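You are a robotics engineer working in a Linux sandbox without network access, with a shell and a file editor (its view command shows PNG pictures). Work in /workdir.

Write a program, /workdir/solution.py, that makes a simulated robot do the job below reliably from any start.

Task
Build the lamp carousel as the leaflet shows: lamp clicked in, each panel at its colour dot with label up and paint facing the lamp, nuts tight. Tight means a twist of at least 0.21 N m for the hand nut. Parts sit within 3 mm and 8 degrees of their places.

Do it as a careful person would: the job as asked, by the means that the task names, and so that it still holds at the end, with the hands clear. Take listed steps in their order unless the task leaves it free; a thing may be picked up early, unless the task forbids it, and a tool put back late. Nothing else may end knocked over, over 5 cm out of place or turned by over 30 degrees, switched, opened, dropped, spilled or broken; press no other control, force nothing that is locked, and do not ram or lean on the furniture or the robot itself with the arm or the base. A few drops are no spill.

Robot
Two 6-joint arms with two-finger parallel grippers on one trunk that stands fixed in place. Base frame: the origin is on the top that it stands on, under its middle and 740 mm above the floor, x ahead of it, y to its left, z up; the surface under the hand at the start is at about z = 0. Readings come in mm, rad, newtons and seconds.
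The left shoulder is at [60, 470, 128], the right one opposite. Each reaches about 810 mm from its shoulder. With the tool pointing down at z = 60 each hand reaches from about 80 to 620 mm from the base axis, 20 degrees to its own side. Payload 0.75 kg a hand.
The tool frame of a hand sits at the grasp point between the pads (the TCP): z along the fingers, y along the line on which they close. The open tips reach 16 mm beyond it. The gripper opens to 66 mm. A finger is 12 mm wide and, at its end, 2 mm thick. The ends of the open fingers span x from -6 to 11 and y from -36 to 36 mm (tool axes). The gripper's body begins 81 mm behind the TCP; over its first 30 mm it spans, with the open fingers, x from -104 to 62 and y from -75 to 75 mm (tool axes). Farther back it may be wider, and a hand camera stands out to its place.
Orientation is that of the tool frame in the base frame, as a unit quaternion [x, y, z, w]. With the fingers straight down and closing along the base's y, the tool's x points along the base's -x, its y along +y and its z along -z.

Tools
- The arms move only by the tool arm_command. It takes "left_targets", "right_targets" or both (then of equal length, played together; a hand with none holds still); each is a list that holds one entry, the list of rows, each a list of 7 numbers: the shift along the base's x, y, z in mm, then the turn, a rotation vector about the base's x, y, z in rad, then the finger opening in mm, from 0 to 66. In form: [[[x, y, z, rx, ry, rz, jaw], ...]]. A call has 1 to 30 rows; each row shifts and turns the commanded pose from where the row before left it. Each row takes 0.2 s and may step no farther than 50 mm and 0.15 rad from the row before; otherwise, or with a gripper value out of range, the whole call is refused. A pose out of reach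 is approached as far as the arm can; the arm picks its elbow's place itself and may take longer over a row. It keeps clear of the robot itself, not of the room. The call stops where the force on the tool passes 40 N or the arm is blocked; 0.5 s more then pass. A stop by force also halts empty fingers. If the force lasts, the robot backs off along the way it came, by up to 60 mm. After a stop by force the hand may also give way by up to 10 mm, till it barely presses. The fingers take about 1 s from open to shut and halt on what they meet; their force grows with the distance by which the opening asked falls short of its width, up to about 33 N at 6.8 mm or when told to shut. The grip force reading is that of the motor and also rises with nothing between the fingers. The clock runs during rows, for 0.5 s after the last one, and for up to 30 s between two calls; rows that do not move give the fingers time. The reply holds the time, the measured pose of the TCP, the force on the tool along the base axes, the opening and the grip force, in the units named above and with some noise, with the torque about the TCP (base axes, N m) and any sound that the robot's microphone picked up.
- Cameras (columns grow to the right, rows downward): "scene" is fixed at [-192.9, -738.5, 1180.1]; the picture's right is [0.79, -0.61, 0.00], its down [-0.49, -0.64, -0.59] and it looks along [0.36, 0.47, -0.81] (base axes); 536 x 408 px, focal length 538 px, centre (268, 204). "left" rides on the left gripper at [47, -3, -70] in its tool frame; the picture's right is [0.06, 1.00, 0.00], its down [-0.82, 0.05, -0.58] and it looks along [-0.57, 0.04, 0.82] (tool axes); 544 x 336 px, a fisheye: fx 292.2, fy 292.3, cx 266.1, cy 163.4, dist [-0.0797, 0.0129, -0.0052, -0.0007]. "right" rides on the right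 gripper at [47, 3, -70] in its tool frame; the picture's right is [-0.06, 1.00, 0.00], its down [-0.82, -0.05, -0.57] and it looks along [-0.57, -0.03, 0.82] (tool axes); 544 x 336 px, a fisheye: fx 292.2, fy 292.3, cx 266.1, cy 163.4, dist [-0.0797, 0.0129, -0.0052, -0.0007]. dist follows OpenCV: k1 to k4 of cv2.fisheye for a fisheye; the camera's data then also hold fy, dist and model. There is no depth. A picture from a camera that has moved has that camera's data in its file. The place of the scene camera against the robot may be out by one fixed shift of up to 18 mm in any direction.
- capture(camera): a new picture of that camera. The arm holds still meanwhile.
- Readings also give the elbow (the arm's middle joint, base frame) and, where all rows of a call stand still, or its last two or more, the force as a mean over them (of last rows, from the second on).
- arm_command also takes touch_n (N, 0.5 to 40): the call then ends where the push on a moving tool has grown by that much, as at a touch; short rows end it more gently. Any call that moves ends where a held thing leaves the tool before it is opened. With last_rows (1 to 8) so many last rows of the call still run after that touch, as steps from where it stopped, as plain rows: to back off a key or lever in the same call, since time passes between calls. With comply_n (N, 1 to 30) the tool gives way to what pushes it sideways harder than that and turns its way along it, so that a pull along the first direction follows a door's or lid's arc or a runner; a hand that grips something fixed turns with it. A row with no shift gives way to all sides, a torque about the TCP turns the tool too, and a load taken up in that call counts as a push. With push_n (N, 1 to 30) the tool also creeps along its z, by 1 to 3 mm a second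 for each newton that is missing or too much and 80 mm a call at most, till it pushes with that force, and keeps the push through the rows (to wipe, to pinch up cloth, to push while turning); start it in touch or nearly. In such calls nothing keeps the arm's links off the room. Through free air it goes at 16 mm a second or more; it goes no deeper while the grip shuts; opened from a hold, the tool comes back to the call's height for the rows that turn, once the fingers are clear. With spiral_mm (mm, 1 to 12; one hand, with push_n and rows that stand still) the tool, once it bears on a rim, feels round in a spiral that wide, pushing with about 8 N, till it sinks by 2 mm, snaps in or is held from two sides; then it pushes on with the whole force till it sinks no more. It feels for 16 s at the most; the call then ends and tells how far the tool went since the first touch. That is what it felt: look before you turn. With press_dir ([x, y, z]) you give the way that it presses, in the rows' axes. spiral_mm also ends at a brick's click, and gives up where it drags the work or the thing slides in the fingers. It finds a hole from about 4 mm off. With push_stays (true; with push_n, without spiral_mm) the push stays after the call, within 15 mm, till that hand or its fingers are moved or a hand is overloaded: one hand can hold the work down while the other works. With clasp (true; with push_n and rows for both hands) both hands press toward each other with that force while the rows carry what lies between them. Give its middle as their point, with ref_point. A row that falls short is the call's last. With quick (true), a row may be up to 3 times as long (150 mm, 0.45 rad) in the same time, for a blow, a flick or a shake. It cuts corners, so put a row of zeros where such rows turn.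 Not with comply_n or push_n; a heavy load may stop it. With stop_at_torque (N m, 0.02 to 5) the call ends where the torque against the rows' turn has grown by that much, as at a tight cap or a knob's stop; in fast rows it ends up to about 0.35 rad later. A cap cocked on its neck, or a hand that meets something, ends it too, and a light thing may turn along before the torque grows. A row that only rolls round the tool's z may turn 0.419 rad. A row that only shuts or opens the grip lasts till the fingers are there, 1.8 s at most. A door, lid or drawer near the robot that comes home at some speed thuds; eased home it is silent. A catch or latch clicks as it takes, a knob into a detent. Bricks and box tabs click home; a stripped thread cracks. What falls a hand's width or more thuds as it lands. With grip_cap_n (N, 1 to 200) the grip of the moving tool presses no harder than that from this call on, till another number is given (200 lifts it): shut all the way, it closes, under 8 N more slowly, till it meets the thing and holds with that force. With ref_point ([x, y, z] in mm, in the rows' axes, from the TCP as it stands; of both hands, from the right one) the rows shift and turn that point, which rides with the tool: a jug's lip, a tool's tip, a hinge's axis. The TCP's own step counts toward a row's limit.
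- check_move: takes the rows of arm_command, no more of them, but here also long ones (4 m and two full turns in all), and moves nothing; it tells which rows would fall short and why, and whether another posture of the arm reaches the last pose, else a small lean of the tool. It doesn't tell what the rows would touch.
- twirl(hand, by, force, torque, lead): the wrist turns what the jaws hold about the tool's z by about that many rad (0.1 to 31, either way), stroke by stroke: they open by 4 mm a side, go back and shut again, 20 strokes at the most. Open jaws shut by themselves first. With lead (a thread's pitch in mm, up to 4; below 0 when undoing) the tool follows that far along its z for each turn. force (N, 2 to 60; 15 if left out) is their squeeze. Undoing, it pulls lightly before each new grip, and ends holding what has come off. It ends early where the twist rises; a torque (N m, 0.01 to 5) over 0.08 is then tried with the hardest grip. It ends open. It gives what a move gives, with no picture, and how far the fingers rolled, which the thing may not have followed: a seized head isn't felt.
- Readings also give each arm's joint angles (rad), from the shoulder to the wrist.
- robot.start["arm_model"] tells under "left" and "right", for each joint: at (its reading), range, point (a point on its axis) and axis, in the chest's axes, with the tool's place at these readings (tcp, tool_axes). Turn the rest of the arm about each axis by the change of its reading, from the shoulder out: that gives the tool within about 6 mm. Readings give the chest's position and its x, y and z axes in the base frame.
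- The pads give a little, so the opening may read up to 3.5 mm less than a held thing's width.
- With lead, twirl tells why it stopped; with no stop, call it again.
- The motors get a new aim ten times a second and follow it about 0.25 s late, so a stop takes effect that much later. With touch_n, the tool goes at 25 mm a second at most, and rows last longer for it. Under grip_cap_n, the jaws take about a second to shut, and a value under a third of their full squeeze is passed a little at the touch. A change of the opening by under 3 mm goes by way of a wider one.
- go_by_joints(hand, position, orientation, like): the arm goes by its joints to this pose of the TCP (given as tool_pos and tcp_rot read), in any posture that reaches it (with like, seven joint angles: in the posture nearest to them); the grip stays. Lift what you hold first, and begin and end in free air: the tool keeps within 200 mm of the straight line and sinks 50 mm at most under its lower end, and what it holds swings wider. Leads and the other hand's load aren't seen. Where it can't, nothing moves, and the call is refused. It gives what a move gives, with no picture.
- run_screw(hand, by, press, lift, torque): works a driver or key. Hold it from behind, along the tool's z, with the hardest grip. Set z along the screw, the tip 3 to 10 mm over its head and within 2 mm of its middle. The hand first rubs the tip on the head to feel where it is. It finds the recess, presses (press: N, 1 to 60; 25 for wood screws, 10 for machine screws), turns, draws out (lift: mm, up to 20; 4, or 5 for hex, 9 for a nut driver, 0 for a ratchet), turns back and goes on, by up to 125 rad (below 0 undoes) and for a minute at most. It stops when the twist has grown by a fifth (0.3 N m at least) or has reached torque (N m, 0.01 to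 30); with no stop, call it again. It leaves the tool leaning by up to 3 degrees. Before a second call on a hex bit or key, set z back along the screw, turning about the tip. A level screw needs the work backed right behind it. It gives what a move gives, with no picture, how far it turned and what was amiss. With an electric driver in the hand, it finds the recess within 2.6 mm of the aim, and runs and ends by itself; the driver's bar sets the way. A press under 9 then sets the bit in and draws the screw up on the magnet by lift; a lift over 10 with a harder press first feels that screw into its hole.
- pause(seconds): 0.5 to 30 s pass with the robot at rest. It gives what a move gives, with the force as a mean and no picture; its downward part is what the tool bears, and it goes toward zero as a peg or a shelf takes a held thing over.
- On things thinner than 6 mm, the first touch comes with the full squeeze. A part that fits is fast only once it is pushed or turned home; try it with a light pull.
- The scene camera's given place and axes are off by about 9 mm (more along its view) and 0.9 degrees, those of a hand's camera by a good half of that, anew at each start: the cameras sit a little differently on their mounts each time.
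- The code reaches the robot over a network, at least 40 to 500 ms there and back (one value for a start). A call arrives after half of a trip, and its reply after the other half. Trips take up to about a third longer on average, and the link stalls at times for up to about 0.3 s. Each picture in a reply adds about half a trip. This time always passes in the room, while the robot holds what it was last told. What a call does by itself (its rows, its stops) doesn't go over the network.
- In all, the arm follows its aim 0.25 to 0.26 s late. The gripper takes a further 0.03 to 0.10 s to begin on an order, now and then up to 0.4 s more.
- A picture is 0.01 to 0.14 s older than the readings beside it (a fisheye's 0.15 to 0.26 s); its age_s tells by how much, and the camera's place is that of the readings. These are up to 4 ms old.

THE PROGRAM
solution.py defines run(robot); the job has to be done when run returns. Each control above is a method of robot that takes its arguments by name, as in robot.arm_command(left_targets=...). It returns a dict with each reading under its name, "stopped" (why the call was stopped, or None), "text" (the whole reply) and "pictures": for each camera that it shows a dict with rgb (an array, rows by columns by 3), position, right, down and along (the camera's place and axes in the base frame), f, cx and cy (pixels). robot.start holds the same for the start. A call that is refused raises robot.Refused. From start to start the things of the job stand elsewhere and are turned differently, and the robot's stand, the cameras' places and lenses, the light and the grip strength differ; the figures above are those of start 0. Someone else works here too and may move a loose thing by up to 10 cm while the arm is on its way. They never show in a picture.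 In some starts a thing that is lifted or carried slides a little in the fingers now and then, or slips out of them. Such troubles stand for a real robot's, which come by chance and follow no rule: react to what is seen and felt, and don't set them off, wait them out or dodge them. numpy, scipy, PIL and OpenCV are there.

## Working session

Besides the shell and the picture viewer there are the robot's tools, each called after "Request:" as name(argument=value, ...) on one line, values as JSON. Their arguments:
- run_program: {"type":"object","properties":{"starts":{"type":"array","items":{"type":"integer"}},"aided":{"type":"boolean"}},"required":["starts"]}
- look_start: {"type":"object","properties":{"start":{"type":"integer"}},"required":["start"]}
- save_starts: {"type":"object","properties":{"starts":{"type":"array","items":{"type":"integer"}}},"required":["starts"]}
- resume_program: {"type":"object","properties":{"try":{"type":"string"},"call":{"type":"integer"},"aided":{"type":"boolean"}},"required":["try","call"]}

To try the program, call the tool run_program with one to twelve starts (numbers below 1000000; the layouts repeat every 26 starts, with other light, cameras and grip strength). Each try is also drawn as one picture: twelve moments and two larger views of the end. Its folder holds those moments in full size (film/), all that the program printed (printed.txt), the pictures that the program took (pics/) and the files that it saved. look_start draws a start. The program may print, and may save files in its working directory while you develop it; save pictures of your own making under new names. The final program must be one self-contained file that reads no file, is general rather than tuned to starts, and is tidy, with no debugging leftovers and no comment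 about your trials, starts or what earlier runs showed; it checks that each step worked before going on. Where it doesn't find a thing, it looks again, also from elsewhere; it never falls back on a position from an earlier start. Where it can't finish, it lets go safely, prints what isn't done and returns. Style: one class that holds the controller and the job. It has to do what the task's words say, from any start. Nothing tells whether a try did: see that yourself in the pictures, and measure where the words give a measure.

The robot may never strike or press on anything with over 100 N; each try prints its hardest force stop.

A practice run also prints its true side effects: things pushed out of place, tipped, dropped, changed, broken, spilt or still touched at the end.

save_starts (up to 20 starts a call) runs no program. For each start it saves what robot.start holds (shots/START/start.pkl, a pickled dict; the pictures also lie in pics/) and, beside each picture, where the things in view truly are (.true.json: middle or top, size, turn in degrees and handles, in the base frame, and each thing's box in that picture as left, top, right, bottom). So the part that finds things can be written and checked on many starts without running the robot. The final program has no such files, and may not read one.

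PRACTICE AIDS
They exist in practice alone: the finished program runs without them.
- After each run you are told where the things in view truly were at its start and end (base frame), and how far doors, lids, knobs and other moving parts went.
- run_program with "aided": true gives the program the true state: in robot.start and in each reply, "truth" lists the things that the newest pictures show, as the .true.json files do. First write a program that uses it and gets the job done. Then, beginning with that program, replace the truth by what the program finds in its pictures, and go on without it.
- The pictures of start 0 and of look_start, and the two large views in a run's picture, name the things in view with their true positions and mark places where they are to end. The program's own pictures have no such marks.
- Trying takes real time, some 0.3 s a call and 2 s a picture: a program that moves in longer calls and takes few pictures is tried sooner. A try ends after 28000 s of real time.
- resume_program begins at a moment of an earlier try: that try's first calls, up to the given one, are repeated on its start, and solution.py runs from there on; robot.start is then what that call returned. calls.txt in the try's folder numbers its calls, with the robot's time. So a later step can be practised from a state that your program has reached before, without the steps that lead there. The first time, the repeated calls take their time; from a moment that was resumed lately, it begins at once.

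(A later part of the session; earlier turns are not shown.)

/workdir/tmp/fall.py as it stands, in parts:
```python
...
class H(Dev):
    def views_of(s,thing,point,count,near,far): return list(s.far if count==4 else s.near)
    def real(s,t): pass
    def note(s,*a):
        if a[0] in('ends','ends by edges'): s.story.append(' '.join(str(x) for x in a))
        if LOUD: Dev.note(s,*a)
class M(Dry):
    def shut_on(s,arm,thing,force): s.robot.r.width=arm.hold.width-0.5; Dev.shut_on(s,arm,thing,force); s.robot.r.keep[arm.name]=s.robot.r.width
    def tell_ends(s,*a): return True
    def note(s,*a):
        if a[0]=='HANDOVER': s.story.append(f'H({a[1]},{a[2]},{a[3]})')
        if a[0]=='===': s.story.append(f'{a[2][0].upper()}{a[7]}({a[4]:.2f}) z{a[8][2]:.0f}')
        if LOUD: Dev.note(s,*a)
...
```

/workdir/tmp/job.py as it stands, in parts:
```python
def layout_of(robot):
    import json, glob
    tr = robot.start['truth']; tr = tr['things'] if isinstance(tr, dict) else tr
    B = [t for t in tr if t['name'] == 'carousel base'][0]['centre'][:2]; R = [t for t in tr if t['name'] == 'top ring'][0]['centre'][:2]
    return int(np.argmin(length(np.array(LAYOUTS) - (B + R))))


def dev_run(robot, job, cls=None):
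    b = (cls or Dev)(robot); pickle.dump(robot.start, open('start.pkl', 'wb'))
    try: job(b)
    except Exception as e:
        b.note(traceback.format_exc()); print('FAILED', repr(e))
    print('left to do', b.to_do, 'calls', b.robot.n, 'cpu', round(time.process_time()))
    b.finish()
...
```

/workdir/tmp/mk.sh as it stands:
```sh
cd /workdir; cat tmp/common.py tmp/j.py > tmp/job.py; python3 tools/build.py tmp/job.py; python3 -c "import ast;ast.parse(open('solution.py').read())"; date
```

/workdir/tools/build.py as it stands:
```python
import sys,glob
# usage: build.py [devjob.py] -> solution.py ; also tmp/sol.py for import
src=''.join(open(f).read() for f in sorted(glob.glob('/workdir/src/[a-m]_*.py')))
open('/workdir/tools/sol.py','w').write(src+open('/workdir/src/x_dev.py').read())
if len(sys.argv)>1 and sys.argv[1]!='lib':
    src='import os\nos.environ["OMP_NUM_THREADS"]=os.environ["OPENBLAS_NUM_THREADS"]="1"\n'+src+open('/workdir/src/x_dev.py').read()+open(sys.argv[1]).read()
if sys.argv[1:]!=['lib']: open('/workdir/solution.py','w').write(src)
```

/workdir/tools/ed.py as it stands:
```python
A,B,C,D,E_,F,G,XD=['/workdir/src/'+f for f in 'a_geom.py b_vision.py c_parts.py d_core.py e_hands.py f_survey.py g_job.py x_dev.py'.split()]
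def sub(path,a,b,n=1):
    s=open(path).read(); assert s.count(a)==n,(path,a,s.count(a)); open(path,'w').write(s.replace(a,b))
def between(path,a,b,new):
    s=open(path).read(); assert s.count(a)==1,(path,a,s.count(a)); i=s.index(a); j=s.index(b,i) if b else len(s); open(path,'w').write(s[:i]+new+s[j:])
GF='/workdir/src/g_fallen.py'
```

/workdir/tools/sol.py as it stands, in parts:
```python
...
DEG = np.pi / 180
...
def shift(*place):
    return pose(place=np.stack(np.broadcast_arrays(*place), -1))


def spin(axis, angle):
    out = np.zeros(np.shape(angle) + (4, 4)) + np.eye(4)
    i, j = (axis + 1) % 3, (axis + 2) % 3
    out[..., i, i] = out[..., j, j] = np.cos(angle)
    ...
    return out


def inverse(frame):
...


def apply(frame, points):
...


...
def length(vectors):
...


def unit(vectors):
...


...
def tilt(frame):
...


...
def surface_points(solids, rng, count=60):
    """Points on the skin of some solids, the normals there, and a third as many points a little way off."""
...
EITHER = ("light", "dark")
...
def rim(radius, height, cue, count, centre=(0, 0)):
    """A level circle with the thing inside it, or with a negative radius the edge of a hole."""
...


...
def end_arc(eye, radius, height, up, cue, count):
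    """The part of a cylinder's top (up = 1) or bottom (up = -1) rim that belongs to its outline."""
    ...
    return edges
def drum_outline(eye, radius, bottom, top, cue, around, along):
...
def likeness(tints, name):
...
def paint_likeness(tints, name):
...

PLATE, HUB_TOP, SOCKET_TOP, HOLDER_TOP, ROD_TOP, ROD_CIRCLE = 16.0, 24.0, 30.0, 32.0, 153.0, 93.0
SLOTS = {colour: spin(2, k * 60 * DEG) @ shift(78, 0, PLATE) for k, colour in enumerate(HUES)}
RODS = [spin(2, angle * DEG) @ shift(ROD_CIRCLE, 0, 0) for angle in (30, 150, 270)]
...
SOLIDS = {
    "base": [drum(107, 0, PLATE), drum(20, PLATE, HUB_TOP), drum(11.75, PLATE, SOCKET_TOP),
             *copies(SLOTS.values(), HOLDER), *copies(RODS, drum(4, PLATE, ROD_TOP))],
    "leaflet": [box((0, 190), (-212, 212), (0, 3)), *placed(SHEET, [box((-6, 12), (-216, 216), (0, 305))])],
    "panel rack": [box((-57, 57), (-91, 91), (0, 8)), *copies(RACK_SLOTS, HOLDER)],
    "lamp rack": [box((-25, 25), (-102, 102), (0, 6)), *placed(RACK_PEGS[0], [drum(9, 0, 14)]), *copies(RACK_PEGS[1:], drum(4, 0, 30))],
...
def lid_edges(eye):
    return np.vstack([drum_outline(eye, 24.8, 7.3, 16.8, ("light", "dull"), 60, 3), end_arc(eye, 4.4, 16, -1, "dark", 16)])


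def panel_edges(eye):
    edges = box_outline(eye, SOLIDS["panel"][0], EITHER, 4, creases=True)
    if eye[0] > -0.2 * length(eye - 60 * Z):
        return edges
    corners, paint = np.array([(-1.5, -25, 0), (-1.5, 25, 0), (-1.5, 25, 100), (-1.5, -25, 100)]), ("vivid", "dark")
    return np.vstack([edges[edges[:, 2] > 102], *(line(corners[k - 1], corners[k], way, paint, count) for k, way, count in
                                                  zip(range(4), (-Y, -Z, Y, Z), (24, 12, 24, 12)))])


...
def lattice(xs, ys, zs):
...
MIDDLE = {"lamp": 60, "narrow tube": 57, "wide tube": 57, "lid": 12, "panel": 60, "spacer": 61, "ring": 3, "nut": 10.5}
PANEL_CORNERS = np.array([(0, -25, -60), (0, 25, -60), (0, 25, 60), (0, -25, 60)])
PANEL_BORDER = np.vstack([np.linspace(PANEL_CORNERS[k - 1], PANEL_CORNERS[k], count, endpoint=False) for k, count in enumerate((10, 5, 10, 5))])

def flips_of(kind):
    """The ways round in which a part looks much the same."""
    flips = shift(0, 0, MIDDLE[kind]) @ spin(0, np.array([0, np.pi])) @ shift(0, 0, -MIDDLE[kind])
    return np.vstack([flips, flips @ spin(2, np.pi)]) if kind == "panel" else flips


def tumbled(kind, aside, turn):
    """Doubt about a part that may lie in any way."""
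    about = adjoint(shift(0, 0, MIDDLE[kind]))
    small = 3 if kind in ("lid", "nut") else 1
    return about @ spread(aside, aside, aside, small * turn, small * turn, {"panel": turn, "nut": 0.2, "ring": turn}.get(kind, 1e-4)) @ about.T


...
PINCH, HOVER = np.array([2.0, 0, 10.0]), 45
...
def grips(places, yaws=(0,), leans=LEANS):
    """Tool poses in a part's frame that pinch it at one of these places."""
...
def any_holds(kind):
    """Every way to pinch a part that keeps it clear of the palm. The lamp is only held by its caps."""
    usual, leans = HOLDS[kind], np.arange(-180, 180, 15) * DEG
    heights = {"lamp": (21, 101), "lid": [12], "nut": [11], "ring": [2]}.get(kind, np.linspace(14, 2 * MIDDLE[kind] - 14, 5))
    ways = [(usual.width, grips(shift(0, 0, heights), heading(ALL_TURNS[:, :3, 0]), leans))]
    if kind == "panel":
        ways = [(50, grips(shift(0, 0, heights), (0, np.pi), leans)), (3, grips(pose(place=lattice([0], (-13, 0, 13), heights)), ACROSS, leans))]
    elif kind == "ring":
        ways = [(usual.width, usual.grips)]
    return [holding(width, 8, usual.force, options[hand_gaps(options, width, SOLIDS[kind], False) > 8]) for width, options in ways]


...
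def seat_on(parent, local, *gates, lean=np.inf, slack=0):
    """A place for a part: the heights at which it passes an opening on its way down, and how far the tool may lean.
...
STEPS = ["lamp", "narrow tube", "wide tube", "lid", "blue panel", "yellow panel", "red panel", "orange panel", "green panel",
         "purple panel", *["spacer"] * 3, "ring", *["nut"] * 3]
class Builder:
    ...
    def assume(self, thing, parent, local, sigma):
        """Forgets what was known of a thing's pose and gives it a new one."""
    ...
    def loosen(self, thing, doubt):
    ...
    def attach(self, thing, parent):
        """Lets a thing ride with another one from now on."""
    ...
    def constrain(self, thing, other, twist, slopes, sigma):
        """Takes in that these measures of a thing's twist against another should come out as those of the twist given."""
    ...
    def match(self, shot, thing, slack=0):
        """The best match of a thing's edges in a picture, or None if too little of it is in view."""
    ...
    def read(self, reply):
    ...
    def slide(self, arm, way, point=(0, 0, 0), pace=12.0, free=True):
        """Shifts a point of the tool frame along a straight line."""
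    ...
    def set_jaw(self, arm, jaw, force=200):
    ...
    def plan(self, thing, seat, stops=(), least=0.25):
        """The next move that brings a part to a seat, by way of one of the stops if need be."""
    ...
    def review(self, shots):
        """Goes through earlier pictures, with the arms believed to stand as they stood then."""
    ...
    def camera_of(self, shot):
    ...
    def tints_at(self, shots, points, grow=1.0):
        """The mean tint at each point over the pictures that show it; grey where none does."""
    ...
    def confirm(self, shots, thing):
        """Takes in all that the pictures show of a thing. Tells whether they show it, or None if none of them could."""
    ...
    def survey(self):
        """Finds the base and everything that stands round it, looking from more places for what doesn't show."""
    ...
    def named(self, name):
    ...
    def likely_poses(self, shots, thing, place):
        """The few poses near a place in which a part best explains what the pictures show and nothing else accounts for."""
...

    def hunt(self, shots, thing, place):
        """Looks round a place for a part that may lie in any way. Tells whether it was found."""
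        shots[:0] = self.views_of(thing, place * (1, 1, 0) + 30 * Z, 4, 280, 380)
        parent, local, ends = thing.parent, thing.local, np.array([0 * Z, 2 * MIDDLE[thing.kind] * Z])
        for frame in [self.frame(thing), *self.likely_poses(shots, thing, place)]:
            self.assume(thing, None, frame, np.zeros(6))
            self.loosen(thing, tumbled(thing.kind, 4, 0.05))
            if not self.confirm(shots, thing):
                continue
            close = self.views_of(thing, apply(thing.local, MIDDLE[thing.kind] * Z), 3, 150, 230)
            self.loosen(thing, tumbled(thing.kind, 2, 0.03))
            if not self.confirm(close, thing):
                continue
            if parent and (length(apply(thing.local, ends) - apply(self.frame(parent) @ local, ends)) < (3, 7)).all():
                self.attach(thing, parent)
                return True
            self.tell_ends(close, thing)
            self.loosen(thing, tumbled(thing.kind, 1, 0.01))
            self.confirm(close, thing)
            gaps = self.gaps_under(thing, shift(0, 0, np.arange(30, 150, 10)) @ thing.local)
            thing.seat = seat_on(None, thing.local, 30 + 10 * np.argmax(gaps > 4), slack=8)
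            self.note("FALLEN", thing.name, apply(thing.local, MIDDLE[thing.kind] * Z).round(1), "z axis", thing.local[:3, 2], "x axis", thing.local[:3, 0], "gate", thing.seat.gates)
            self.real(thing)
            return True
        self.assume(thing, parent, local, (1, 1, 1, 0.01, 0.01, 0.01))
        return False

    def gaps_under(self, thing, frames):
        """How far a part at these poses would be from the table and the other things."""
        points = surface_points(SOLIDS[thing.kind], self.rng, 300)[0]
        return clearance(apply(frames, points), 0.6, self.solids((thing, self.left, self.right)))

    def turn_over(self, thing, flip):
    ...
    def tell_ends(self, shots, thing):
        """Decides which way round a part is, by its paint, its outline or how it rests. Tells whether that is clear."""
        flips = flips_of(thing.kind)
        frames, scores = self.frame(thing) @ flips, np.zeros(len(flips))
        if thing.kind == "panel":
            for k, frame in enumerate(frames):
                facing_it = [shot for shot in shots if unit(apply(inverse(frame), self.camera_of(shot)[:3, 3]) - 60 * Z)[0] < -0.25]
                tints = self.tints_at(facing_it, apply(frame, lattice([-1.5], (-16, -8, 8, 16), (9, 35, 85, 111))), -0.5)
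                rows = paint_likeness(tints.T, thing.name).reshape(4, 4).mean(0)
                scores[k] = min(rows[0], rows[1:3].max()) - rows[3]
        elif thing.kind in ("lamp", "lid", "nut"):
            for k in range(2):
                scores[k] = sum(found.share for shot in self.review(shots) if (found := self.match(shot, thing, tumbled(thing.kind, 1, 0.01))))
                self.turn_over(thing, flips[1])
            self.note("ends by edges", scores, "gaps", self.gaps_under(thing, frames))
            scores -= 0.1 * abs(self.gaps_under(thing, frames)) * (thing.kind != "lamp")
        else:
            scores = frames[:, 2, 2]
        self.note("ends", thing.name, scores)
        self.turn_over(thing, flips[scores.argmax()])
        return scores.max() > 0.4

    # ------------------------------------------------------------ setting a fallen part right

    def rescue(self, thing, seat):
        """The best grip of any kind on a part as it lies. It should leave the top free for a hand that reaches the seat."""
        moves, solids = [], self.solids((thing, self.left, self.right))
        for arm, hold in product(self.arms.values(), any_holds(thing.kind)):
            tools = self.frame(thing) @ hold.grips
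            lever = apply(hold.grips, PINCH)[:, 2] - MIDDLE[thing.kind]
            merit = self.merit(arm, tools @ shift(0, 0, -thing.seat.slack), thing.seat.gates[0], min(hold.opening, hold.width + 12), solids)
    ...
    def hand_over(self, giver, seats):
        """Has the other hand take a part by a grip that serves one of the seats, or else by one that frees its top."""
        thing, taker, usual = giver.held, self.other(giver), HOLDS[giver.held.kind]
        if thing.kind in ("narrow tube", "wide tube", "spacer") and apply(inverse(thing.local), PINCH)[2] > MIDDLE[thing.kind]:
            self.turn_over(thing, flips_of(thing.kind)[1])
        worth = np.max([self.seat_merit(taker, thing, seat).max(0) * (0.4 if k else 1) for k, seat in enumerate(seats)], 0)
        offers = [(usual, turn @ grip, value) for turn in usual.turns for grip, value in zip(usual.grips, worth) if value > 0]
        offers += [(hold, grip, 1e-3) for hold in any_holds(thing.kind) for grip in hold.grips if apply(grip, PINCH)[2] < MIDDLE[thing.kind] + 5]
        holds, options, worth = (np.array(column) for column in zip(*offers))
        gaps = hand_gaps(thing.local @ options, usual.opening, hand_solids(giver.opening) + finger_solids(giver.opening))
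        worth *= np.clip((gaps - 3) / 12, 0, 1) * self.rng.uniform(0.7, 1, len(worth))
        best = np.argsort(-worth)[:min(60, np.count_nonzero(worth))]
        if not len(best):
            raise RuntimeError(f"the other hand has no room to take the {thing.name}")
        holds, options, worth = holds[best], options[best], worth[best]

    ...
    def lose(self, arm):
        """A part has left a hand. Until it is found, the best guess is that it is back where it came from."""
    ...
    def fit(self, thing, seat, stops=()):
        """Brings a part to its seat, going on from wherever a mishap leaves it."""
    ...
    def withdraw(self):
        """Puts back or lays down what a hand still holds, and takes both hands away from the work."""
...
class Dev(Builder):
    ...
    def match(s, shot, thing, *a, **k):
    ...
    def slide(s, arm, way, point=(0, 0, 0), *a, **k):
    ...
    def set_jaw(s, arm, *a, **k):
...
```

View /workdir/tmp/m.png

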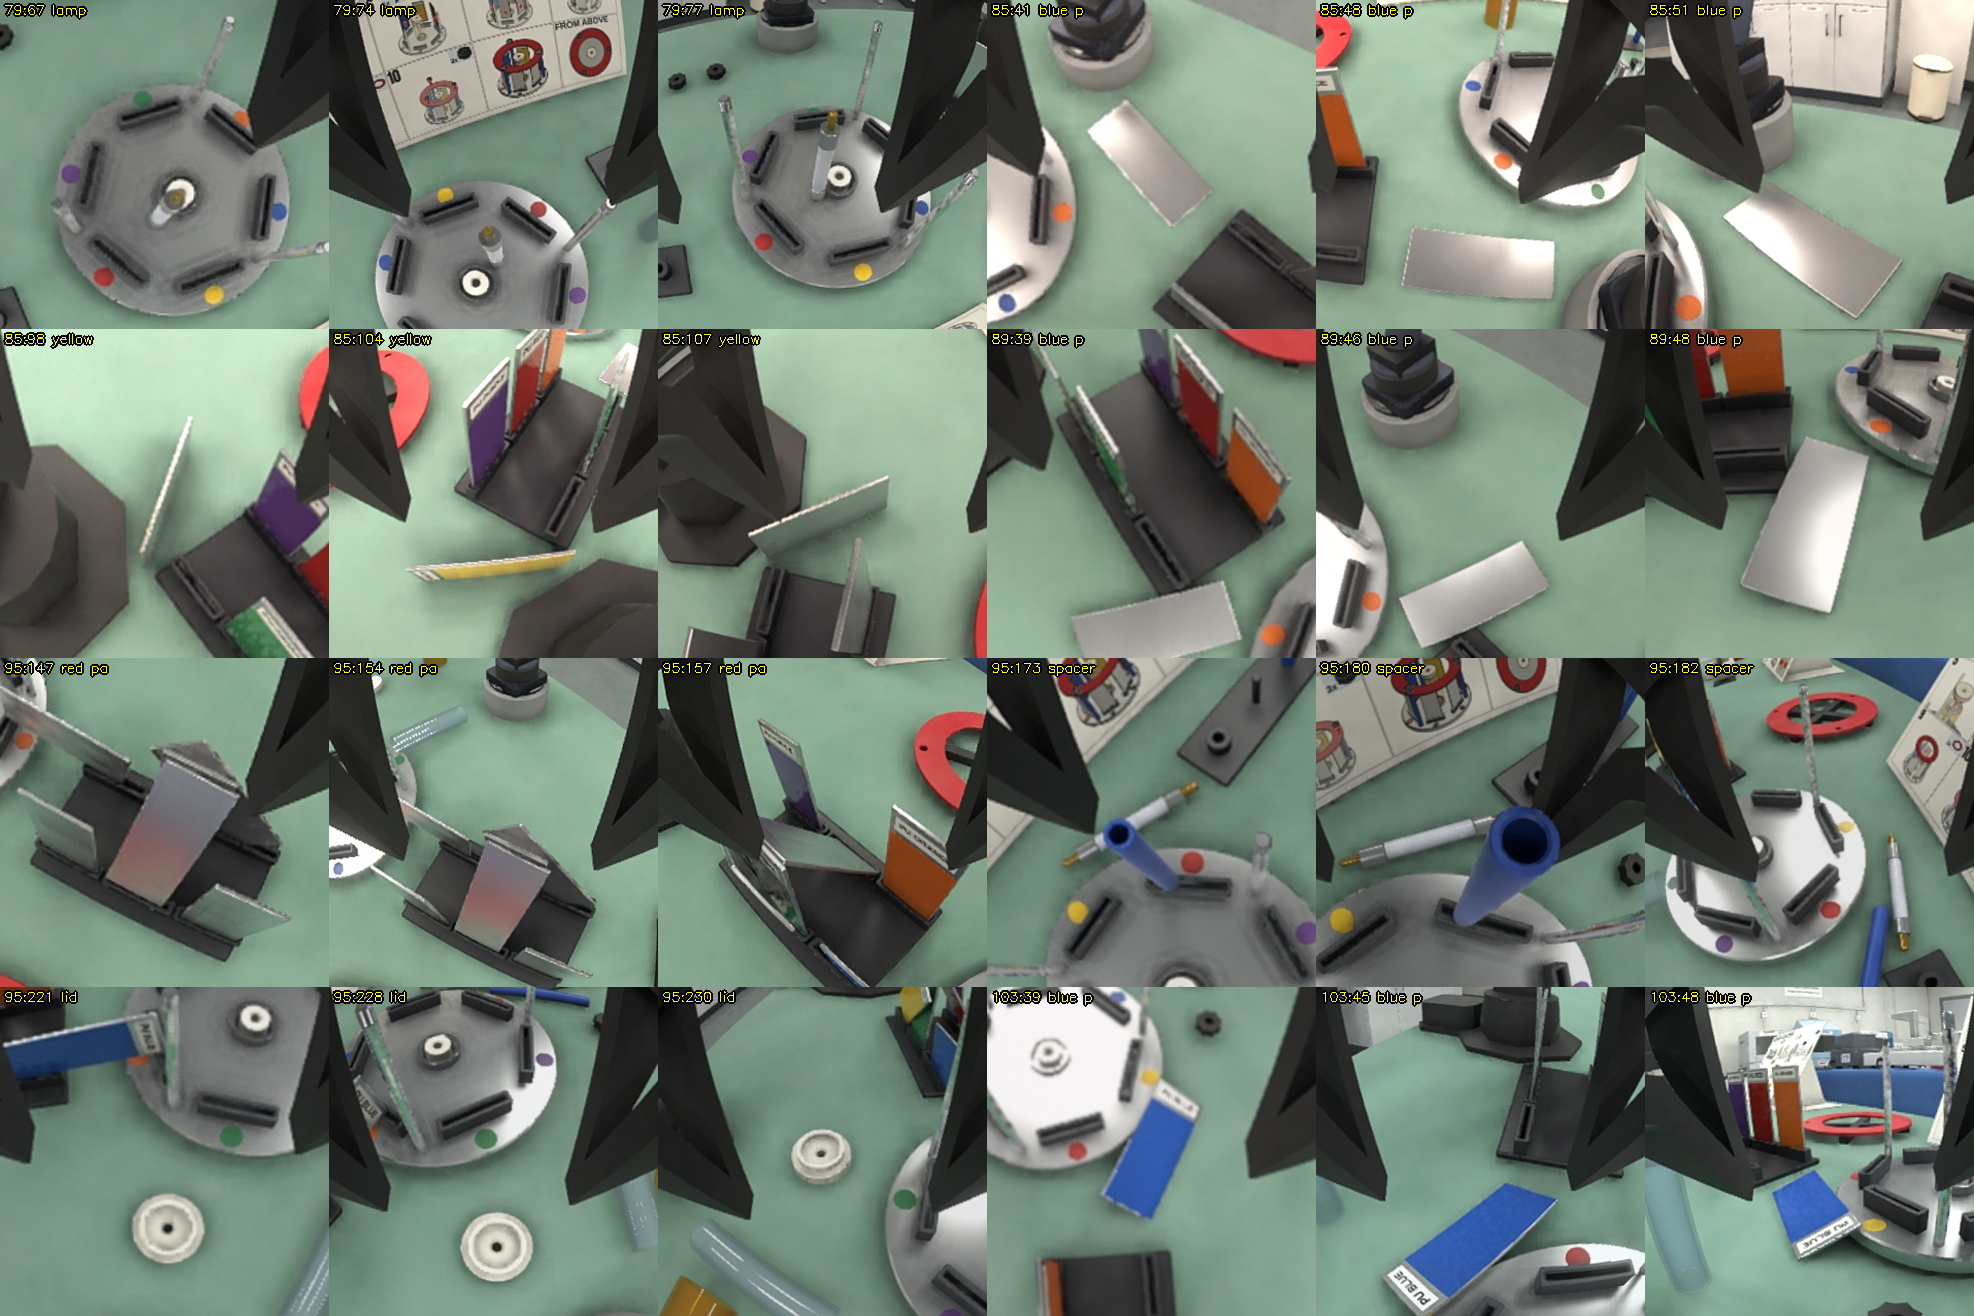

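```bash
cd /workdir; cat > tmp/e.py <<'E'
from ed import *
sub(C,'''        ways = [(50, grips(shift(0, 0, heights), (0, np.pi), leans)), (3, grips(''','''        by_edges = [grips(shift(0, 0, heights), (roll, roll + np.pi), leans) @ shift(0, 0, 25 * abs(roll)) for roll in (0, -0.17, 0.17, -0.35, 0.35)]
        ways = [(50, np.vstack(by_edges)), (3, grips(''')
sub(GF,'''[(hold, grip, 1e-3) for hold in any_holds(thing.kind) for grip in hold.grips if apply(grip, PINCH)[2] < MIDDLE[thing.kind] + 5]''',
'''[(hold, grip, 1e-3 if hold.width == usual.width else 3e-4) for hold in any_holds(thing.kind)
                   for grip in hold.grips if apply(grip, PINCH)[2] < MIDDLE[thing.kind] + 5]''')
between(GF,'    def hunt(','    def gaps_under(','''    def best_fit(self, shots, thing):
        """Lays a part's edges on some pictures without changing what else is believed. Returns its pose and the share that fits."""
        believed = self.things + [self.left.camera, self.right.camera]
        before = self.cov.copy(), [each.local for each in believed], [arm.errors.copy() for arm in self.arms.values()]
        self.loosen(thing, tumbled(thing.kind, 4, 0.05))
        self.confirm(shots, thing)
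        matches = [found for shot in self.review(shots) if (found := self.match(shot, thing))]
        frame, share = self.frame(thing), sum(found.fits.sum() for found in matches) / (60 + sum(len(found.fits) for found in matches))
        self.cov = before[0]
        for each, local in zip(believed, before[1]):
            each.local = local
        for arm, errors in zip(self.arms.values(), before[2]):
            arm.errors = errors
        self.note("fit", round(share, 2), apply(frame, MIDDLE[thing.kind] * Z).round(), round(tilt(frame) / DEG))
        return frame, share

    def hunt(self, shots, thing, place):
        """Looks round a place for a part that may lie in any way. Tells whether it was found."""
        shots[:0] = self.views_of(thing, place * (1, 1, 0) + 30 * Z, 4, 280, 380)
        parent, local, ends, fits = thing.parent, thing.local, np.array([0 * Z, 2 * MIDDLE[thing.kind] * Z]), []
        for frame in [self.frame(thing), *self.likely_poses(shots, thing, place)]:
            self.assume(thing, None, frame, np.zeros(6))
            fits.append(self.best_fit(shots, thing))
        for frame, share in sorted(fits, key=lambda fit: -fit[1]):
            self.assume(thing, None, frame, np.zeros(6))
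            self.loosen(thing, tumbled(thing.kind, 3, 0.04))
            if share < 0.4 or not self.confirm(shots, thing):
                continue
            close = self.views_of(thing, apply(thing.local, MIDDLE[thing.kind] * Z), 3, 150, 230)
            self.loosen(thing, tumbled(thing.kind, 2, 0.03))
            if not self.confirm(close, thing):
                continue
            if parent and (length(apply(thing.local, ends) - apply(self.frame(parent) @ local, ends)) < (3, 7)).all():
                self.attach(thing, parent)
            else:
                self.accept_fallen(close, thing)
            return True
        self.assume(thing, parent, local, (1, 1, 1, 0.01, 0.01, 0.01))
        return False

    def accept_fallen(self, shots, thing):
        """Settles which way round a fallen part lies, that it doesn't reach into the table, and how far it has to be lifted."""
        self.tell_ends(shots, thing)
        self.loosen(thing, tumbled(thing.kind, 1, 0.01))
        self.confirm(shots, thing)
        skin, up = surface_points(SOLIDS[thing.kind], self.rng, 600)[0], thing.local[2, :3]
        lowest = skin[(skin @ up).argmin()]
        height, slopes = apply(thing.local, lowest)[2], np.r_[up, np.cross(lowest, up)]
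        if height < 3:
            self.constrain(thing, None, slopes * (0.5 - height) / (slopes @ slopes), slopes, 0.7)
        gaps = self.gaps_under(thing, shift(0, 0, np.arange(30, 150, 10)) @ thing.local)
        thing.seat = seat_on(None, thing.local, 30 + 10 * np.argmax(gaps > 4), slack=8)
        self.note("FALLEN", thing.name, apply(thing.local, MIDDLE[thing.kind] * Z).round(1), "z axis", thing.local[:3, 2], "x axis", thing.local[:3, 0], "low", round(height, 1), "gate", thing.seat.gates)
        self.real(thing)

''')
sub(C,'''    return np.vstack([drum_outline(eye, 24.8, 7.3, 16.8, ("light", "dull"), 60, 3), end_arc(eye, 4.4, 16, -1, "dark", 16)])''',
'''    face = rim(-15, 0, EITHER, 40) if eye[2] < 0 else end_arc(eye, 4.4, 16, -1, "dark", 16)
    return np.vstack([drum_outline(eye, 24.8, 7.3, 16.8, ("light", "dull"), 60, 3), face])''')
sub(GF,'''scores[k] = sum(found.share for shot''','''scores[k] = sum((found.fits - 0.5).sum() / 100 for shot''')
E
PYTHONPATH=tools python3 tmp/e.py; python3 tools/build.py lib; sed -i "s/if a\[0\] in('ends','ends by edges'): s.story.append(' '.join(str(x) for x in a))/if a[0] in('ends by edges','fit'): s.story.append(' '.join(str(x) for x in a))/" tmp/fall.py
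(python3 tmp/fall.py 'start(78|79|81)' e  > tmp/f1.txt 2>&1 &) ; timeout 570 python3 tmp/fall.py 'start(85|89|95)' e > tmp/f2.txt 2>&1; cat tmp/f1.txt tmp/f2.txt | sed 's/fit /| /g; s/\. / /g; s/\.\]/]/g; s/  */ /g' | cut -c1-230
```

```text
78:45 blue panel 17s True d11 z6 t95/94 xz1.0 gate130 | 0.29 [ 50 188 68] 1 | 0.68 [30 94 5] 94
78:71 lamp 18s True d9 z67 t2/0 xz0.0 gate30 | 0.75 [ 248 -195 65] 0 | 0.63 [ 249 -195 70] 179 | 0.64 [ 248 -195 67] 179 | 0.25 [ 285 -298 10] 90 ends by edges [0.51 0.32] gaps [-6.22 -6.07]
78:98 yellow panel 13s True d10 z3 t90/90 xz1.0 gate30 | 0.39 [ -8 271 67] 5 | 0.67 [-95 212 2] 90
78:127 narrow tube 11s True d10 z57 t0/0 xz-0.0 gate30 | 0.82 [ 182 -349 57] 0 | 0.82 [ 182 -349 57] 180
78:153 red panel 15s True d11 z61 t40/41 xz0.6 gate40 | 0.31 [ 90 273 65] 10 | 0.77 [ 37 257 60] 40 | 0.55 [ 76 306 33] 90
78:177 wide tube 13s True d8 z58 t3/0 xz0.0 gate30 | 0.51 [340 -95 57] 0 | 0.64 [320 -80 59] 176
78:205 lid 10s True d12 z16 t1/0 xz-0.0 gate30 | 0.14 [ 173 -243 12] 0 | 0.81 [ 145 -261 16] 2 ends by edges [0.67 0.2 ] gaps [ 3.62 10.42]
78:231 spacer 9s True d10 z11 t86/94 xz-0.9 gate130 | 0.13 [ 250 -290 72] 2 | 0.83 [ 298 -222 10] 94
79:38 blue panel 11s True d16 z47 t141/37 xz-0.6 gate30 | 0.37 [118 255 67] 4 | 0.73 [163 221 57] 37 | 0.8 [155 228 46] 142
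79:64 lamp 14s True d3 z76 t0/0 xz0.0 gate30 | 0.24 [ 351 -199 66] 0 | 0.65 [305 -38 75] 1 | 0.21 [330 -48 35] 72 | 0.17 [304 -64 29] 81 ends by edges [0.43 0.16] gaps [-0.48 -6.05]
79:93 yellow panel 12s True d3 z59 t37/37 xz-0.6 gate40 | 0.35 [207 352 67] 4 | 0.83 [243 320 59] 37
79:120 narrow tube 11s True d1 z15 t90/90 xz1.0 gate30 | 0.19 [ 266 -202 57] 0 | 0.84 [ 319 -153 14] 90
79:145 spacer 12s True d4 z30 t82/99 xz1.0 gate140 | 0.19 [ 353 -251 67] 0 | 0.62 [297 -97 34] 98 | 0.82 [289 -87 30] 99 | 0.36 [ 300 -101 47] 128
79:170 wide tube 14s True d2 z24 t88/92 xz-1.0 gate30 | 0.0 [ 253 -350 57] 0 | 0.85 [ 405 -170 24] 88 | 0.85 [ 403 -169 24] 91 | 0.52 [ 373 -160 25] 92
79:197 lid 14s True d4 z10 t174/168 xz-0.1 gate130 | 0.0 [ 492 -387 12] 0 | 0.74 [ 388 -362 12] 9 ends by edges [0.49 0.61] gaps [-3.48 -1.2 ]
79:221 spacer 10s True d3 z66 t0/0 xz-0.0 gate30 | 0.28 [ 340 -309 67] 1 | 0.83 [ 369 -230 66] 0 | 0.84 [ 369 -230 66] 180
81:36 blue panel 11s True d1 z2 t90/90 xz1.0 gate30 | 0.43 [148 220 67] 6 | 0.78 [ 98 113 1] 90
81:63 lamp 13s True d5 z60 t1/0 xz-0.0 gate30 | 0.26 [ 391 -179 66] 0 | 0.56 [ 367 -131 58] 180 | 0.27 [ 403 -245 48] 24 | 0.22 [ 404 -259 29] 69 ends by edges [0.19 0.46] gaps [-8.48 -0.71]
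81:91 yellow panel 16s True d3 z67 t4/4 xz0.1 gate30 | 0.78 [159 344 67] 4 | 0.78 [159 344 67] 4 | 0.37 [146 332 70] 14 | 0.54 [225 294 91] 83
81:118 red panel 15s True d4 z67 t3/3 xz0.1 gate16 | 0.81 [224 270 67] 3 | 0.62 [224 271 84] 3 | 0.81 [224 270 67] 3
81:143 spacer 11s True d5 z66 t0/0 xz0.0 gate30 | 0.2 [ 377 -236 68] 2 | 0.85 [ 373 -157 66] 180
81:169 wide tube 13s True d4 z26 t87/86 xz-1.0 gate40 | 0.03 [ 309 -273 57] 0 | 0.85 [ 350 -185 26] 93
81:193 lid 12s True d8 z15 t10/0 xz0.2 gate30 | 0.39 [ 228 -423 12] 0 | 0.51 [ 251 -405 12] 164 ends by edges [0.28 0.7 ] gaps [ 4.32 -1.65]
81:216 spacer 14s True d5 z67 t0/0 xz0.0 gate30 | 0.37 [ 394 -278 57] 7 | 0.83 [ 434 -189 11] 87 | 0.83 [ 388 -255 67] 180
85:38 blue panel 13s True d3 z1 t90/90 xz1.0 gate30 | 0.3 [123 206 69] 3 | 0.73 [84 94 1] 89
85:65 lamp 17s True d6 z7 t90/90 xz0.3 gate30 | 0.27 [ 367 -180 66] 0 | 0.63 [ 382 -131 6] 91 | 0.59 [ 383 -131 8] 88 | 0.64 [ 381 -131 6] 91 ends by edges [0.45 0.17] gaps [-1.62 -1.74]
85:95 yellow panel 14s True d4 z25 t90/90 xz0.0 gate30 | 0.34 [136 334 67] 8 | 0.56 [189 402 25] 90 | 0.37 [171 394 34] 82 | 0.47 [202 285 90] 91
85:120 narrow tube 12s True d3 z15 t90/90 xz0.9 gate30 | 0.32 [ 219 -194 57] 0 | 0.83 [ 231 -206 14] 90 | 0.83 [ 231 -204 13] 90
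85:145 red panel 13s True d3 z23 t92/92 xz-1.0 gate30 | 0.34 [198 250 67] 5 | 0.8 [261 238 22] 91
85:170 spacer 12s True d5 z66 t0/0 xz0.0 gate30 | 0.85 [ 360 -209 72] 3 | 0.87 [ 356 -204 66] 180
85:195 wide tube 11s True d4 z24 t90/90 xz1.0 gate30 | 0.03 [411 -46 57] 0 | 0.85 [ 283 -182 23] 90
85:221 orange panel 12s True d2 z6 t89/91 xz1.0 gate30 | 0.26 [182 190 69] 5 | 0.78 [109 158 7] 89
85:247 lid 11s True d10 z17 t0/0 xz-0.0 gate30 | 0.8 [ 463 -343 16] 1 | 0.54 [ 464 -342 14] 173 ends by edges [0.68 0.21] gaps [ 4.47 11.41]
85:272 green panel 13s True d3 z6 t93/93 xz-1.0 gate30 | 0.23 [135 269 66] 4 | 0.82 [ 60 120 7] 93 | 0.6 [ 78 128 9] 87
85:297 spacer 12s True d5 z10 t87/93 xz1.0 gate30 | 0.0 [ 366 -285 67] 0 | 0.82 [ 306 -262 9] 93 | 0.82 [ 307 -261 9] 87 | 0.74 [ 305 -153 7] 90
89:36 blue panel 13s True d5 z6 t90/90 xz1.0 gate30 | 0.31 [147 214 67] 2 | 0.75 [106 173 5] 90
89:62 lamp 12s True d6 z21 t89/88 xz0.9 gate140 | 0.2 [ 268 -133 65] 4 | 0.41 [249 -91 24] 94 | 0.7 [238 -72 20] 89 ends by edges [0.45 0.21] gaps [-2.85 -2.47]
89:90 yellow panel 15s True d3 z5 t94/94 xz-1.0 gate30 | 0.24 [159 346 71] 1 | 0.78 [ 82 301 4] 95
89:117 narrow tube 13s True d4 z15 t90/90 xz-0.8 gate30 | 0.05 [ 414 -397 57] 0 | 0.83 [ 337 -228 16] 89 | 0.83 [ 337 -226 15] 90
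89:147 red panel 11s True d3 z17 t105/105 xz-1.0 gate30 | 0.34 [226 263 63] 3 | 0.81 [270 257 15] 105
89:171 spacer 10s True d4 z61 t0/0 xz-0.0 gate30 | 0.13 [ 288 -192 67] 0 | 0.86 [282 -88 60] 0
89:194 wide tube 10s True d3 z24 t90/90 xz0.9 gate30 | 0.18 [ 69 -231 57] 0 | 0.86 [ 67 -270 23] 90
89:222 orange panel 14s True d3 z67 t4/4 xz0.1 gate30 | 0.54 [227 209 66] 8 | 0.71 [221 209 68] 4 | 0.56 [230 210 69] 13 | 0.71 [106 173 5] 90
89:246 lid 13s True d7 z16 t2/0 xz-0.0 gate30 | 0.11 [ 306 -426 12] 0 | 0.79 [ 288 -383 15] 11 ends by edges [0.68 0.22] gaps [2.23 9.2 ]
89:269 green panel 15s True d4 z55 t36/37 xz-0.6 gate50 | 0.31 [148 278 68] 8 | 0.78 [203 296 57] 36
89:296 spacer 13s True d4 z65 t0/0 xz-0.0 gate30 | 0.05 [ 302 -242 67] 0 | 0.68 [ 304 -185 66] 0
95:38 blue panel 17s True d15 z48 t92/84 xz0.1 gate30 | 0.36 [216 153 68] 6 | 0.45 [230 129 54] 97 | 0.42 [235 114 59] 37 | 0.46 [163 230 59] 13
95:63 lamp 14s True d2 z6 t90/90 xz-0.8 gate30 | 0.22 [ 391 -184 66] 0 | 0.59 [411 -89 10] 91 | 0.7 [409 -92 6] 90 | 0.43 [ 402 -110 12] 94 ends by edges [0.64 0.17] gaps [-2.37 -2.16]
95:90 yellow panel 15s True d3 z69 t48/48 xz0.1 gate100 | 0.39 [164 267 69] 4 | 0.81 [181 231 69] 48 | 0.47 [174 244 78] 22
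95:115 narrow tube 12s True d2 z22 t81/99 xz0.6 gate30 | 0.12 [149 -74 57] 0 | 0.85 [147 -21 21] 99 | 0.25 [190 -23 55] 175 | 0.31 [149 -31 38] 64
95:144 red panel 12s True d3 z73 t147/34 xz0.5 gate30 | 0.26 [264 239 66] 3 | 0.83 [233 230 74] 147 | 0.43 [282 179 70] 173 | 0.46 [252 182 73] 31
95:170 spacer 10s False d53 z67 t0/0 xz-0.0 gate30 | 0.0 [ 389 -236 67] 0 | 0.23 [ 344 -125 60] 179 | 0.07 [547 145 123] 83 | 0.0 [569 118 128] 121
95:195 wide tube 11s True d3 z23 t90/90 xz-1.0 gate30 | 0.05 [ 34 -201 57] 0 | 0.88 [ 91 -176 23] 90
95:219 lid 10s True d5 z11 t178/180 xz0.0 gate30 | 0.0 [ 167 -224 12] 0 | 0.8 [135 20 12] 177 ends by edges [0.86 0.6 ] gaps [ 1.61 -2.04]
95:243 spacer 13s True d2 z66 t0/0 xz-0.0 gate30 | 0.1 [ 386 -287 67] 0 | 0.8 [ 357 -155 6] 90 | 0.8 [ 355 -157 6] 90 | 0.85 [ 396 -207 66] 0
```

```bash
cd /workdir; cat > tmp/e.py <<'E'
from ed import *
between(GF,'    def tell_ends(','    # ------------------------------------------------------------ setting','''    def tell_face(self, shots, panel):
        """Turns a panel so that its paint is where the pictures show it. Tells whether they do."""
        flips, scores = flips_of("panel", MIDDLE["panel"]), []
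        for frame in self.frame(panel) @ np.vstack([flips, flips @ spin(2, np.pi)]):
            facing_it = [shot for shot in shots if unit(apply(inverse(frame), self.camera_of(shot)[:3, 3]) - 60 * Z)[0] < -0.25]
            tints = self.tints_at(facing_it, apply(frame, lattice([-1.5], (-16, -8, 8, 16), (9, 35, 85, 111))), -0.5)
            rows = paint_likeness(tints.T, panel.name).reshape(4, 4).mean(0)
            scores.append(min(rows[0], rows[1:3].max()) - rows[3])
        self.note("face", panel.name, np.array(scores))
        self.turn_over(panel, flips[np.argmax(scores) % 2] @ spin(2, np.argmax(scores) // 2 * np.pi))
        return max(scores) > 0.4

    def tell_ends(self, shots, thing):
        """Decides which way round a part is, by its outline or by how it rests. Tells whether that could be seen."""
        if thing.kind == "panel" and not self.tell_face(shots, thing):
            return False
        flips = flips_of(thing.kind, PAINT_TOP / 2 if thing.kind == "panel" else MIDDLE[thing.kind])
        frames, scores = self.frame(thing) @ flips, np.zeros(2)
        for k in range(2):
            matches = [found for shot in self.review(shots) if (found := self.match(shot, thing, tumbled(thing.kind, 1, 0.01)))]
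            scores[k] = sum((found.fits - 0.5).sum() for found in matches) / 100
            if thing.kind == "panel":
                tints = self.tints_at(shots, apply(frames[k], lattice([-1.5], range(-20, 21, 5), (104, 110, 116))), -0.5)
                scores[k] += likeness(tints.T, "pale").mean() - 0.5 * likeness(tints.T, "mat").mean()
            self.turn_over(thing, flips[1])
        self.note("ends by edges", scores, "gaps", self.gaps_under(thing, frames))
        if thing.kind in ("lid", "nut"):
            scores -= 0.05 * abs(self.gaps_under(thing, frames))
        self.turn_over(thing, flips[np.argmax(frames[:, 2, 2] if thing.kind in EITHER_WAY_UP else scores)])
        return True

''')
sub(GF,'''thing.kind in ("narrow tube", "wide tube", "spacer") and''','thing.kind in EITHER_WAY_UP and thing.kind != "ring" and')
sub(GF,'flips_of(thing.kind)[1])','flips_of(thing.kind, MIDDLE[thing.kind])[1])')
between(C,'def flips_of(','def tumbled(','''def flips_of(kind, middle):
    return shift(0, 0, middle) @ spin(0, np.array([0, np.pi])) @ shift(0, 0, -middle)


''')
sub(C,'def flips_of(kind, middle):\n','def flips_about(middle):\n    """A part as it is, and turned upside down about this height."""\n')
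import re
s=open(GF).read(); s=re.sub(r'flips_of\((thing.kind|"panel"), ',r'flips_about(',s); open(GF,'w').write(s)
sub(C,'PANEL_CORNERS = np','EITHER_WAY_UP = ("narrow tube", "wide tube", "spacer", "ring")\nPANEL_CORNERS = np')
sub(C,'ROD_TOP, ROD_CIRCLE = 16.0, 24.0, 30.0, 32.0, 153.0, 93.0','ROD_TOP, ROD_CIRCLE, PAINT_TOP = 16.0, 24.0, 30.0, 32.0, 153.0, 93.0, 100.0')
sub(C,'(-1.5, 25, 100), (-1.5, -25, 100)]','(-1.5, 25, PAINT_TOP), (-1.5, -25, PAINT_TOP)]')
sub(C,'edges[:, 2] > 102]','edges[:, 2] > PAINT_TOP + 2]')
E
PYTHONPATH=tools python3 tmp/e.py; python3 tools/build.py lib; sed -i "s/in('ends by edges','fit')/in('ends by edges','face')/" tmp/fall.py
(python3 tmp/fall.py 'panel.*start(78|79|81|103)' e m > tmp/f1.txt 2>&1 &) ; timeout 570 python3 tmp/fall.py 'panel.*start(85|89|95)' e m > tmp/f2.txt 2>&1; sleep 20; cat tmp/f1.txt tmp/f2.txt | sed 's/fit /| /g; s/\. / /g; s/\.\]/]/g; s/  */ /g' | cut -c1-250
```

```text
78:45 blue panel 12s True d11 z6 t95/94 xz1.0 gate130 face blue panel [0 0 0 0] | 7s calls 44 Lrescue(0.29) z60 H(1.46,1.882,usual) final BAD 0
78:98 yellow panel 11s True d10 z3 t90/90 xz1.0 gate30 face yellow panel [0 0 0 0] | 9s calls 43 Lrescue(0.47) z60 H(2.776,3.276,usual) final BAD 0
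78:153 red panel 14s True d10 z60 t40/41 xz0.6 gate40 face red panel [0 0 0 0] | 4s calls 28 Lrelay(0.32) z108 stop BAD 0
79:38 blue panel 11s True d16 z47 t141/37 xz-0.6 gate30 face blue panel [ 0.85 -0.93 0 0 ] ends by edges [1.3 0.85] gaps [-4.58 -1.98] | 5s calls 42 Lrescue(0.24) z37 H(0.976,1.187,usual) stop BAD 0
79:93 yellow panel 12s True d3 z59 t38/37 xz-0.6 gate40 face yellow panel [ 1 -1 0 0] ends by edges [1.81 1.66] gaps [-1.7 -4.5] | 8s calls 56 Lrescue(0.28) z60 H(0.003,0.004,free) H(2.816,3.095,usual) final BAD 0
81:36 blue panel 10s True d1 z2 t90/90 xz1.0 gate30 face blue panel [0 0 0 0] | 8s calls 44 Rrescue(0.25) z60 H(2.93,3.483,usual) final BAD 0
81:91 yellow panel 12s True d3 z67 t6/4 xz0.1 gate30 face yellow panel [0 0 0 0] | 4s calls 28 Lfinal(0.59) z108 final BAD 0
81:118 red panel 11s True d4 z67 t3/3 xz0.1 gate16 | 4s calls 25 Lrelay(0.52) z108 stop BAD 0
103:36 blue panel 12s True d5 z11 t90/90 xz-0.9 gate30 face blue panel [ 0.92 -0.94 0 0 ] ends by edges [1.93 0.14] gaps [-0.07 -0.18] | 6s calls 41 Lrescue(0.22) z14 H(2.821,2.866,usual) final (no watch) BAD 0
103:85 yellow panel 12s True d5 z68 t1/0 xz0.0 gate16 | 2s calls 24 Lfinal(0.63) z108 final BAD 0
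103:136 red panel 11s True d3 z71 t138/44 xz0.0 gate60 face red panel [0 0 0 0] | 5s calls 42 Lrescue(0.42) z60 H(3.26,3.273,usual) final BAD 0
103:187 orange panel 11s True d6 z16 t76/77 xz1.0 gate30 face orange panel [0 0 0 0] | 6s calls 41 Lrescue(0.22) z83 H(2.737,3.445,usual) final BAD 0
85:38 blue panel 11s True d3 z1 t90/90 xz1.0 gate30 face blue panel [0 0 0 0] | 7s calls 42 Lrescue(0.31) z60 H(2.369,2.756,usual) final BAD 0
85:95 yellow panel 12s True d103 z68 t2/90 xz-0.0 gate130 face yellow panel [0 0 0 0] | 5s calls 42 Lrescue(0.20) z60 H(0.861,0.962,usual) stop BAD 0
85:145 red panel 11s True d3 z23 t92/92 xz-1.0 gate30 face red panel [ 0.98 -0.98 0 0 ] ends by edges [1.83 0.57] gaps [-1.25 -0.73] | 7s calls 41 Lrescue(0.99) z60 H(3.195,3.553,usual) final BAD 0
85:221 orange panel 10s True d2 z6 t89/91 xz1.0 gate30 face orange panel [0 0 0 0] | 5s calls 40 Lrescue(0.22) z14 H(2.841,3.199,usual) final BAD 0
85:272 green panel 13s True d3 z6 t93/93 xz-1.0 gate30 face green panel [ 1 -1 0 0] ends by edges [2.02 1.39] gaps [1.19 0.6 ] | 5s calls 41 Lrescue(0.40) z60 H(2.99,3.398,usual) final BAD 0
89:36 blue panel 11s True d5 z6 t90/90 xz1.0 gate30 face blue panel [0 0 0 0] | 6s calls 41 Lrescue(0.14) z60 H(1.131,1.335,usual) stop BAD 0
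89:90 yellow panel 12s True d3 z5 t94/94 xz-1.0 gate30 face yellow panel [ 1 -1 0 0] ends by edges [1.51 0.96] gaps [-4.44 -3.22] | 5s calls 42 Lrescue(0.52) z60 H(3.015,3.426,usual) final BAD 0
89:147 red panel 11s True d3 z17 t105/105 xz-1.0 gate30 face red panel [ 1 -1 0 0] ends by edges [1.71 0.33] gaps [-1.7 -0.79] | 6s calls 41 Lrescue(0.92) z60 H(2.638,2.831,usual) final BAD 0
89:222 orange panel 11s True d3 z67 t4/4 xz0.1 gate30 face orange panel [0 0 0 0] | 4s calls 29 Lfinal(0.90) z108 final BAD 0
89:269 green panel 10s True d4 z55 t36/37 xz-0.6 gate50 face green panel [ 1 -1 0 0] ends by edges [1.82 1.65] gaps [-1.19 -9.62] | 3s calls 29 Lfinal(0.60) z108 final BAD 0
95:38 blue panel 13s True d6 z48 t88/84 xz0.1 gate30 face blue panel [-0.99 0.49 0 0 ] ends by edges [0.21 1.2 ] gaps [-1.33 -5.65] | 5s calls 43 Rrescue(0.33) z37 H(2.641,0.345,usual) final BAD 0
95:90 yellow panel 11s True d3 z69 t47/48 xz0.1 gate100 face yellow panel [0 0 0 0] | 6s calls 41 Lrescue(0.72) z37 H(2.964,2.991,usual) final BAD 0
95:144 red panel 13s True d3 z73 t147/34 xz0.5 gate30 face red panel [0 0 0 0] | 12s calls 45 Lrescue(0.81) z41 H(1.843,2.337,usual) final BAD 0
```

```bash
cd /workdir; cat > tmp/e.py <<'E'
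from ed import *
sub(GF,'''scores[k] += likeness(tints.T, "pale").mean() - 0.5 * likeness(tints.T, "mat").mean()''','''scores[k] += np.mean((likeness(tints.T, "pale") - 0.5 * likeness(tints.T, "mat")) * (tints[:, 0] != 0))''')
sub(GF,'share < 0.4 or','share < 0.47 or')
E
PYTHONPATH=tools python3 tmp/e.py; python3 tools/build.py lib
cat > tmp/j.py <<'E'

class Dropper(Dev):
    cap = 330; to_drop = (); armed = None
    def take(s, thing, move):
        Dev.take(s, thing, move)
        if any(t is thing for t in s.to_drop): s.to_drop = [t for t in s.to_drop if t is not thing]; s.armed = int(s.dice.choice([2, 3, 4, 5, 6, 8, 11, 14]))
    def send(s, arm, commands, *a, **k):
        if s.armed and arm.held:
            n, s.armed = s.armed, None
            Dev.send(s, arm, commands[:n], *a, **k)
            s.note('DROP', arm.held.name, 'rows', n, 'from', s.frame(arm.held)[:3, 3].round())
            s.set_jaw(arm, min(66, arm.hold.width + 12)); s.robot.pause(seconds=1); s.set_jaw(arm, 0); s.lose(arm)
            raise RuntimeError('dropped on purpose')
        Dev.send(s, arm, commands, *a, **k)
    def regroup(s, thing):
        if s.robot.n > s.cap + 70: raise LookupError('out of calls')
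        Dev.regroup(s, thing)
    def screw_down(s, nut, move):
        s.set_jaw(move.arm, 38); s.slide(move.arm, -35 * s.frame(move.arm)[:3, 2], PINCH)

def drops(b):
    L = layout_of(b.robot); b.dice = np.random.default_rng(int(abs(b.robot.start['left_tool_pos'][0] * 1000 + b.robot.start['right_tool_pos'][1] * 77)))
    b.survey()
    slots = {c + " panel": seat_on(b.base, slot, 16) for c, slot in SLOTS.items()}
    seats = {"lamp": seat_on(b.base, shift(0, 0, PLATE), 14), "narrow tube": seat_on(b.base, shift(0, 0, PLATE), 126, 14), "wide tube": seat_on(b.base, shift(0, 0, PLATE), 126, 8), "lid": seat_on(b.base, shift(0, 0, 123), 19), **slots}
    order = [STEPS[4:10], STEPS[:4], ['blue panel', 'nut', 'yellow panel', 'nut'], ['nut', 'spacer', 'nut', 'spacer']][L % 4]
    b.to_do = list(order); rods = list(RODS); used = []
    try:
        for name in order:
            if b.robot.n > b.cap - 70: break
            if name in seats:
                thing, seat = b.named(name)[0], seats[name]; stops = [slots[e] for e in STEPS[4:10] if name in slots and e != name and not any(u.name == e for u in used)]
            else:
                opts = [(t, k, seat_on(b.base, r @ shift(0, 0, 150), 3, lean=7 * DEG) if name == 'nut' else seat_on(b.base, r @ shift(0, 0, PLATE), 137)) for k, r in enumerate(rods) for t in b.named(name) if not any(t is u for u in used)]
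                thing, k, seat = max(opts, key=lambda o: b.plan(o[0], o[2]).merit); rods.pop(k); stops = []
            b.to_drop = [thing]; used.append(thing); b.fit(thing, seat, stops); b.to_do.remove(name); b.note('DONE', name); print('done', name, b.robot.n)
    finally:
        b.armed = None; b.withdraw()

def run(robot):
    dev_run(robot, drops, Dropper)
E
bash tmp/mk.sh; python3 -c "
print([ (s, s%26, s%26%4) for s in range(104,130)])"
```

```text
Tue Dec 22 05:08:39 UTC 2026
[(104, 0, 0), (105, 1, 1), (106, 2, 2), (107, 3, 3), (108, 4, 0), (109, 5, 1), (110, 6, 2), (111, 7, 3), (112, 8, 0), (113, 9, 1), (114, 10, 2), (115, 11, 3), (116, 12, 0), (117, 13, 1), (118, 14, 2), (119, 15, 3), (120, 16, 0), (121, 17, 1), (122, 18, 2), (123, 19, 3), (124, 20, 0), (125, 21, 1), (126, 22, 2), (127, 23, 3), (128, 24, 0), (129, 25, 1)]
```

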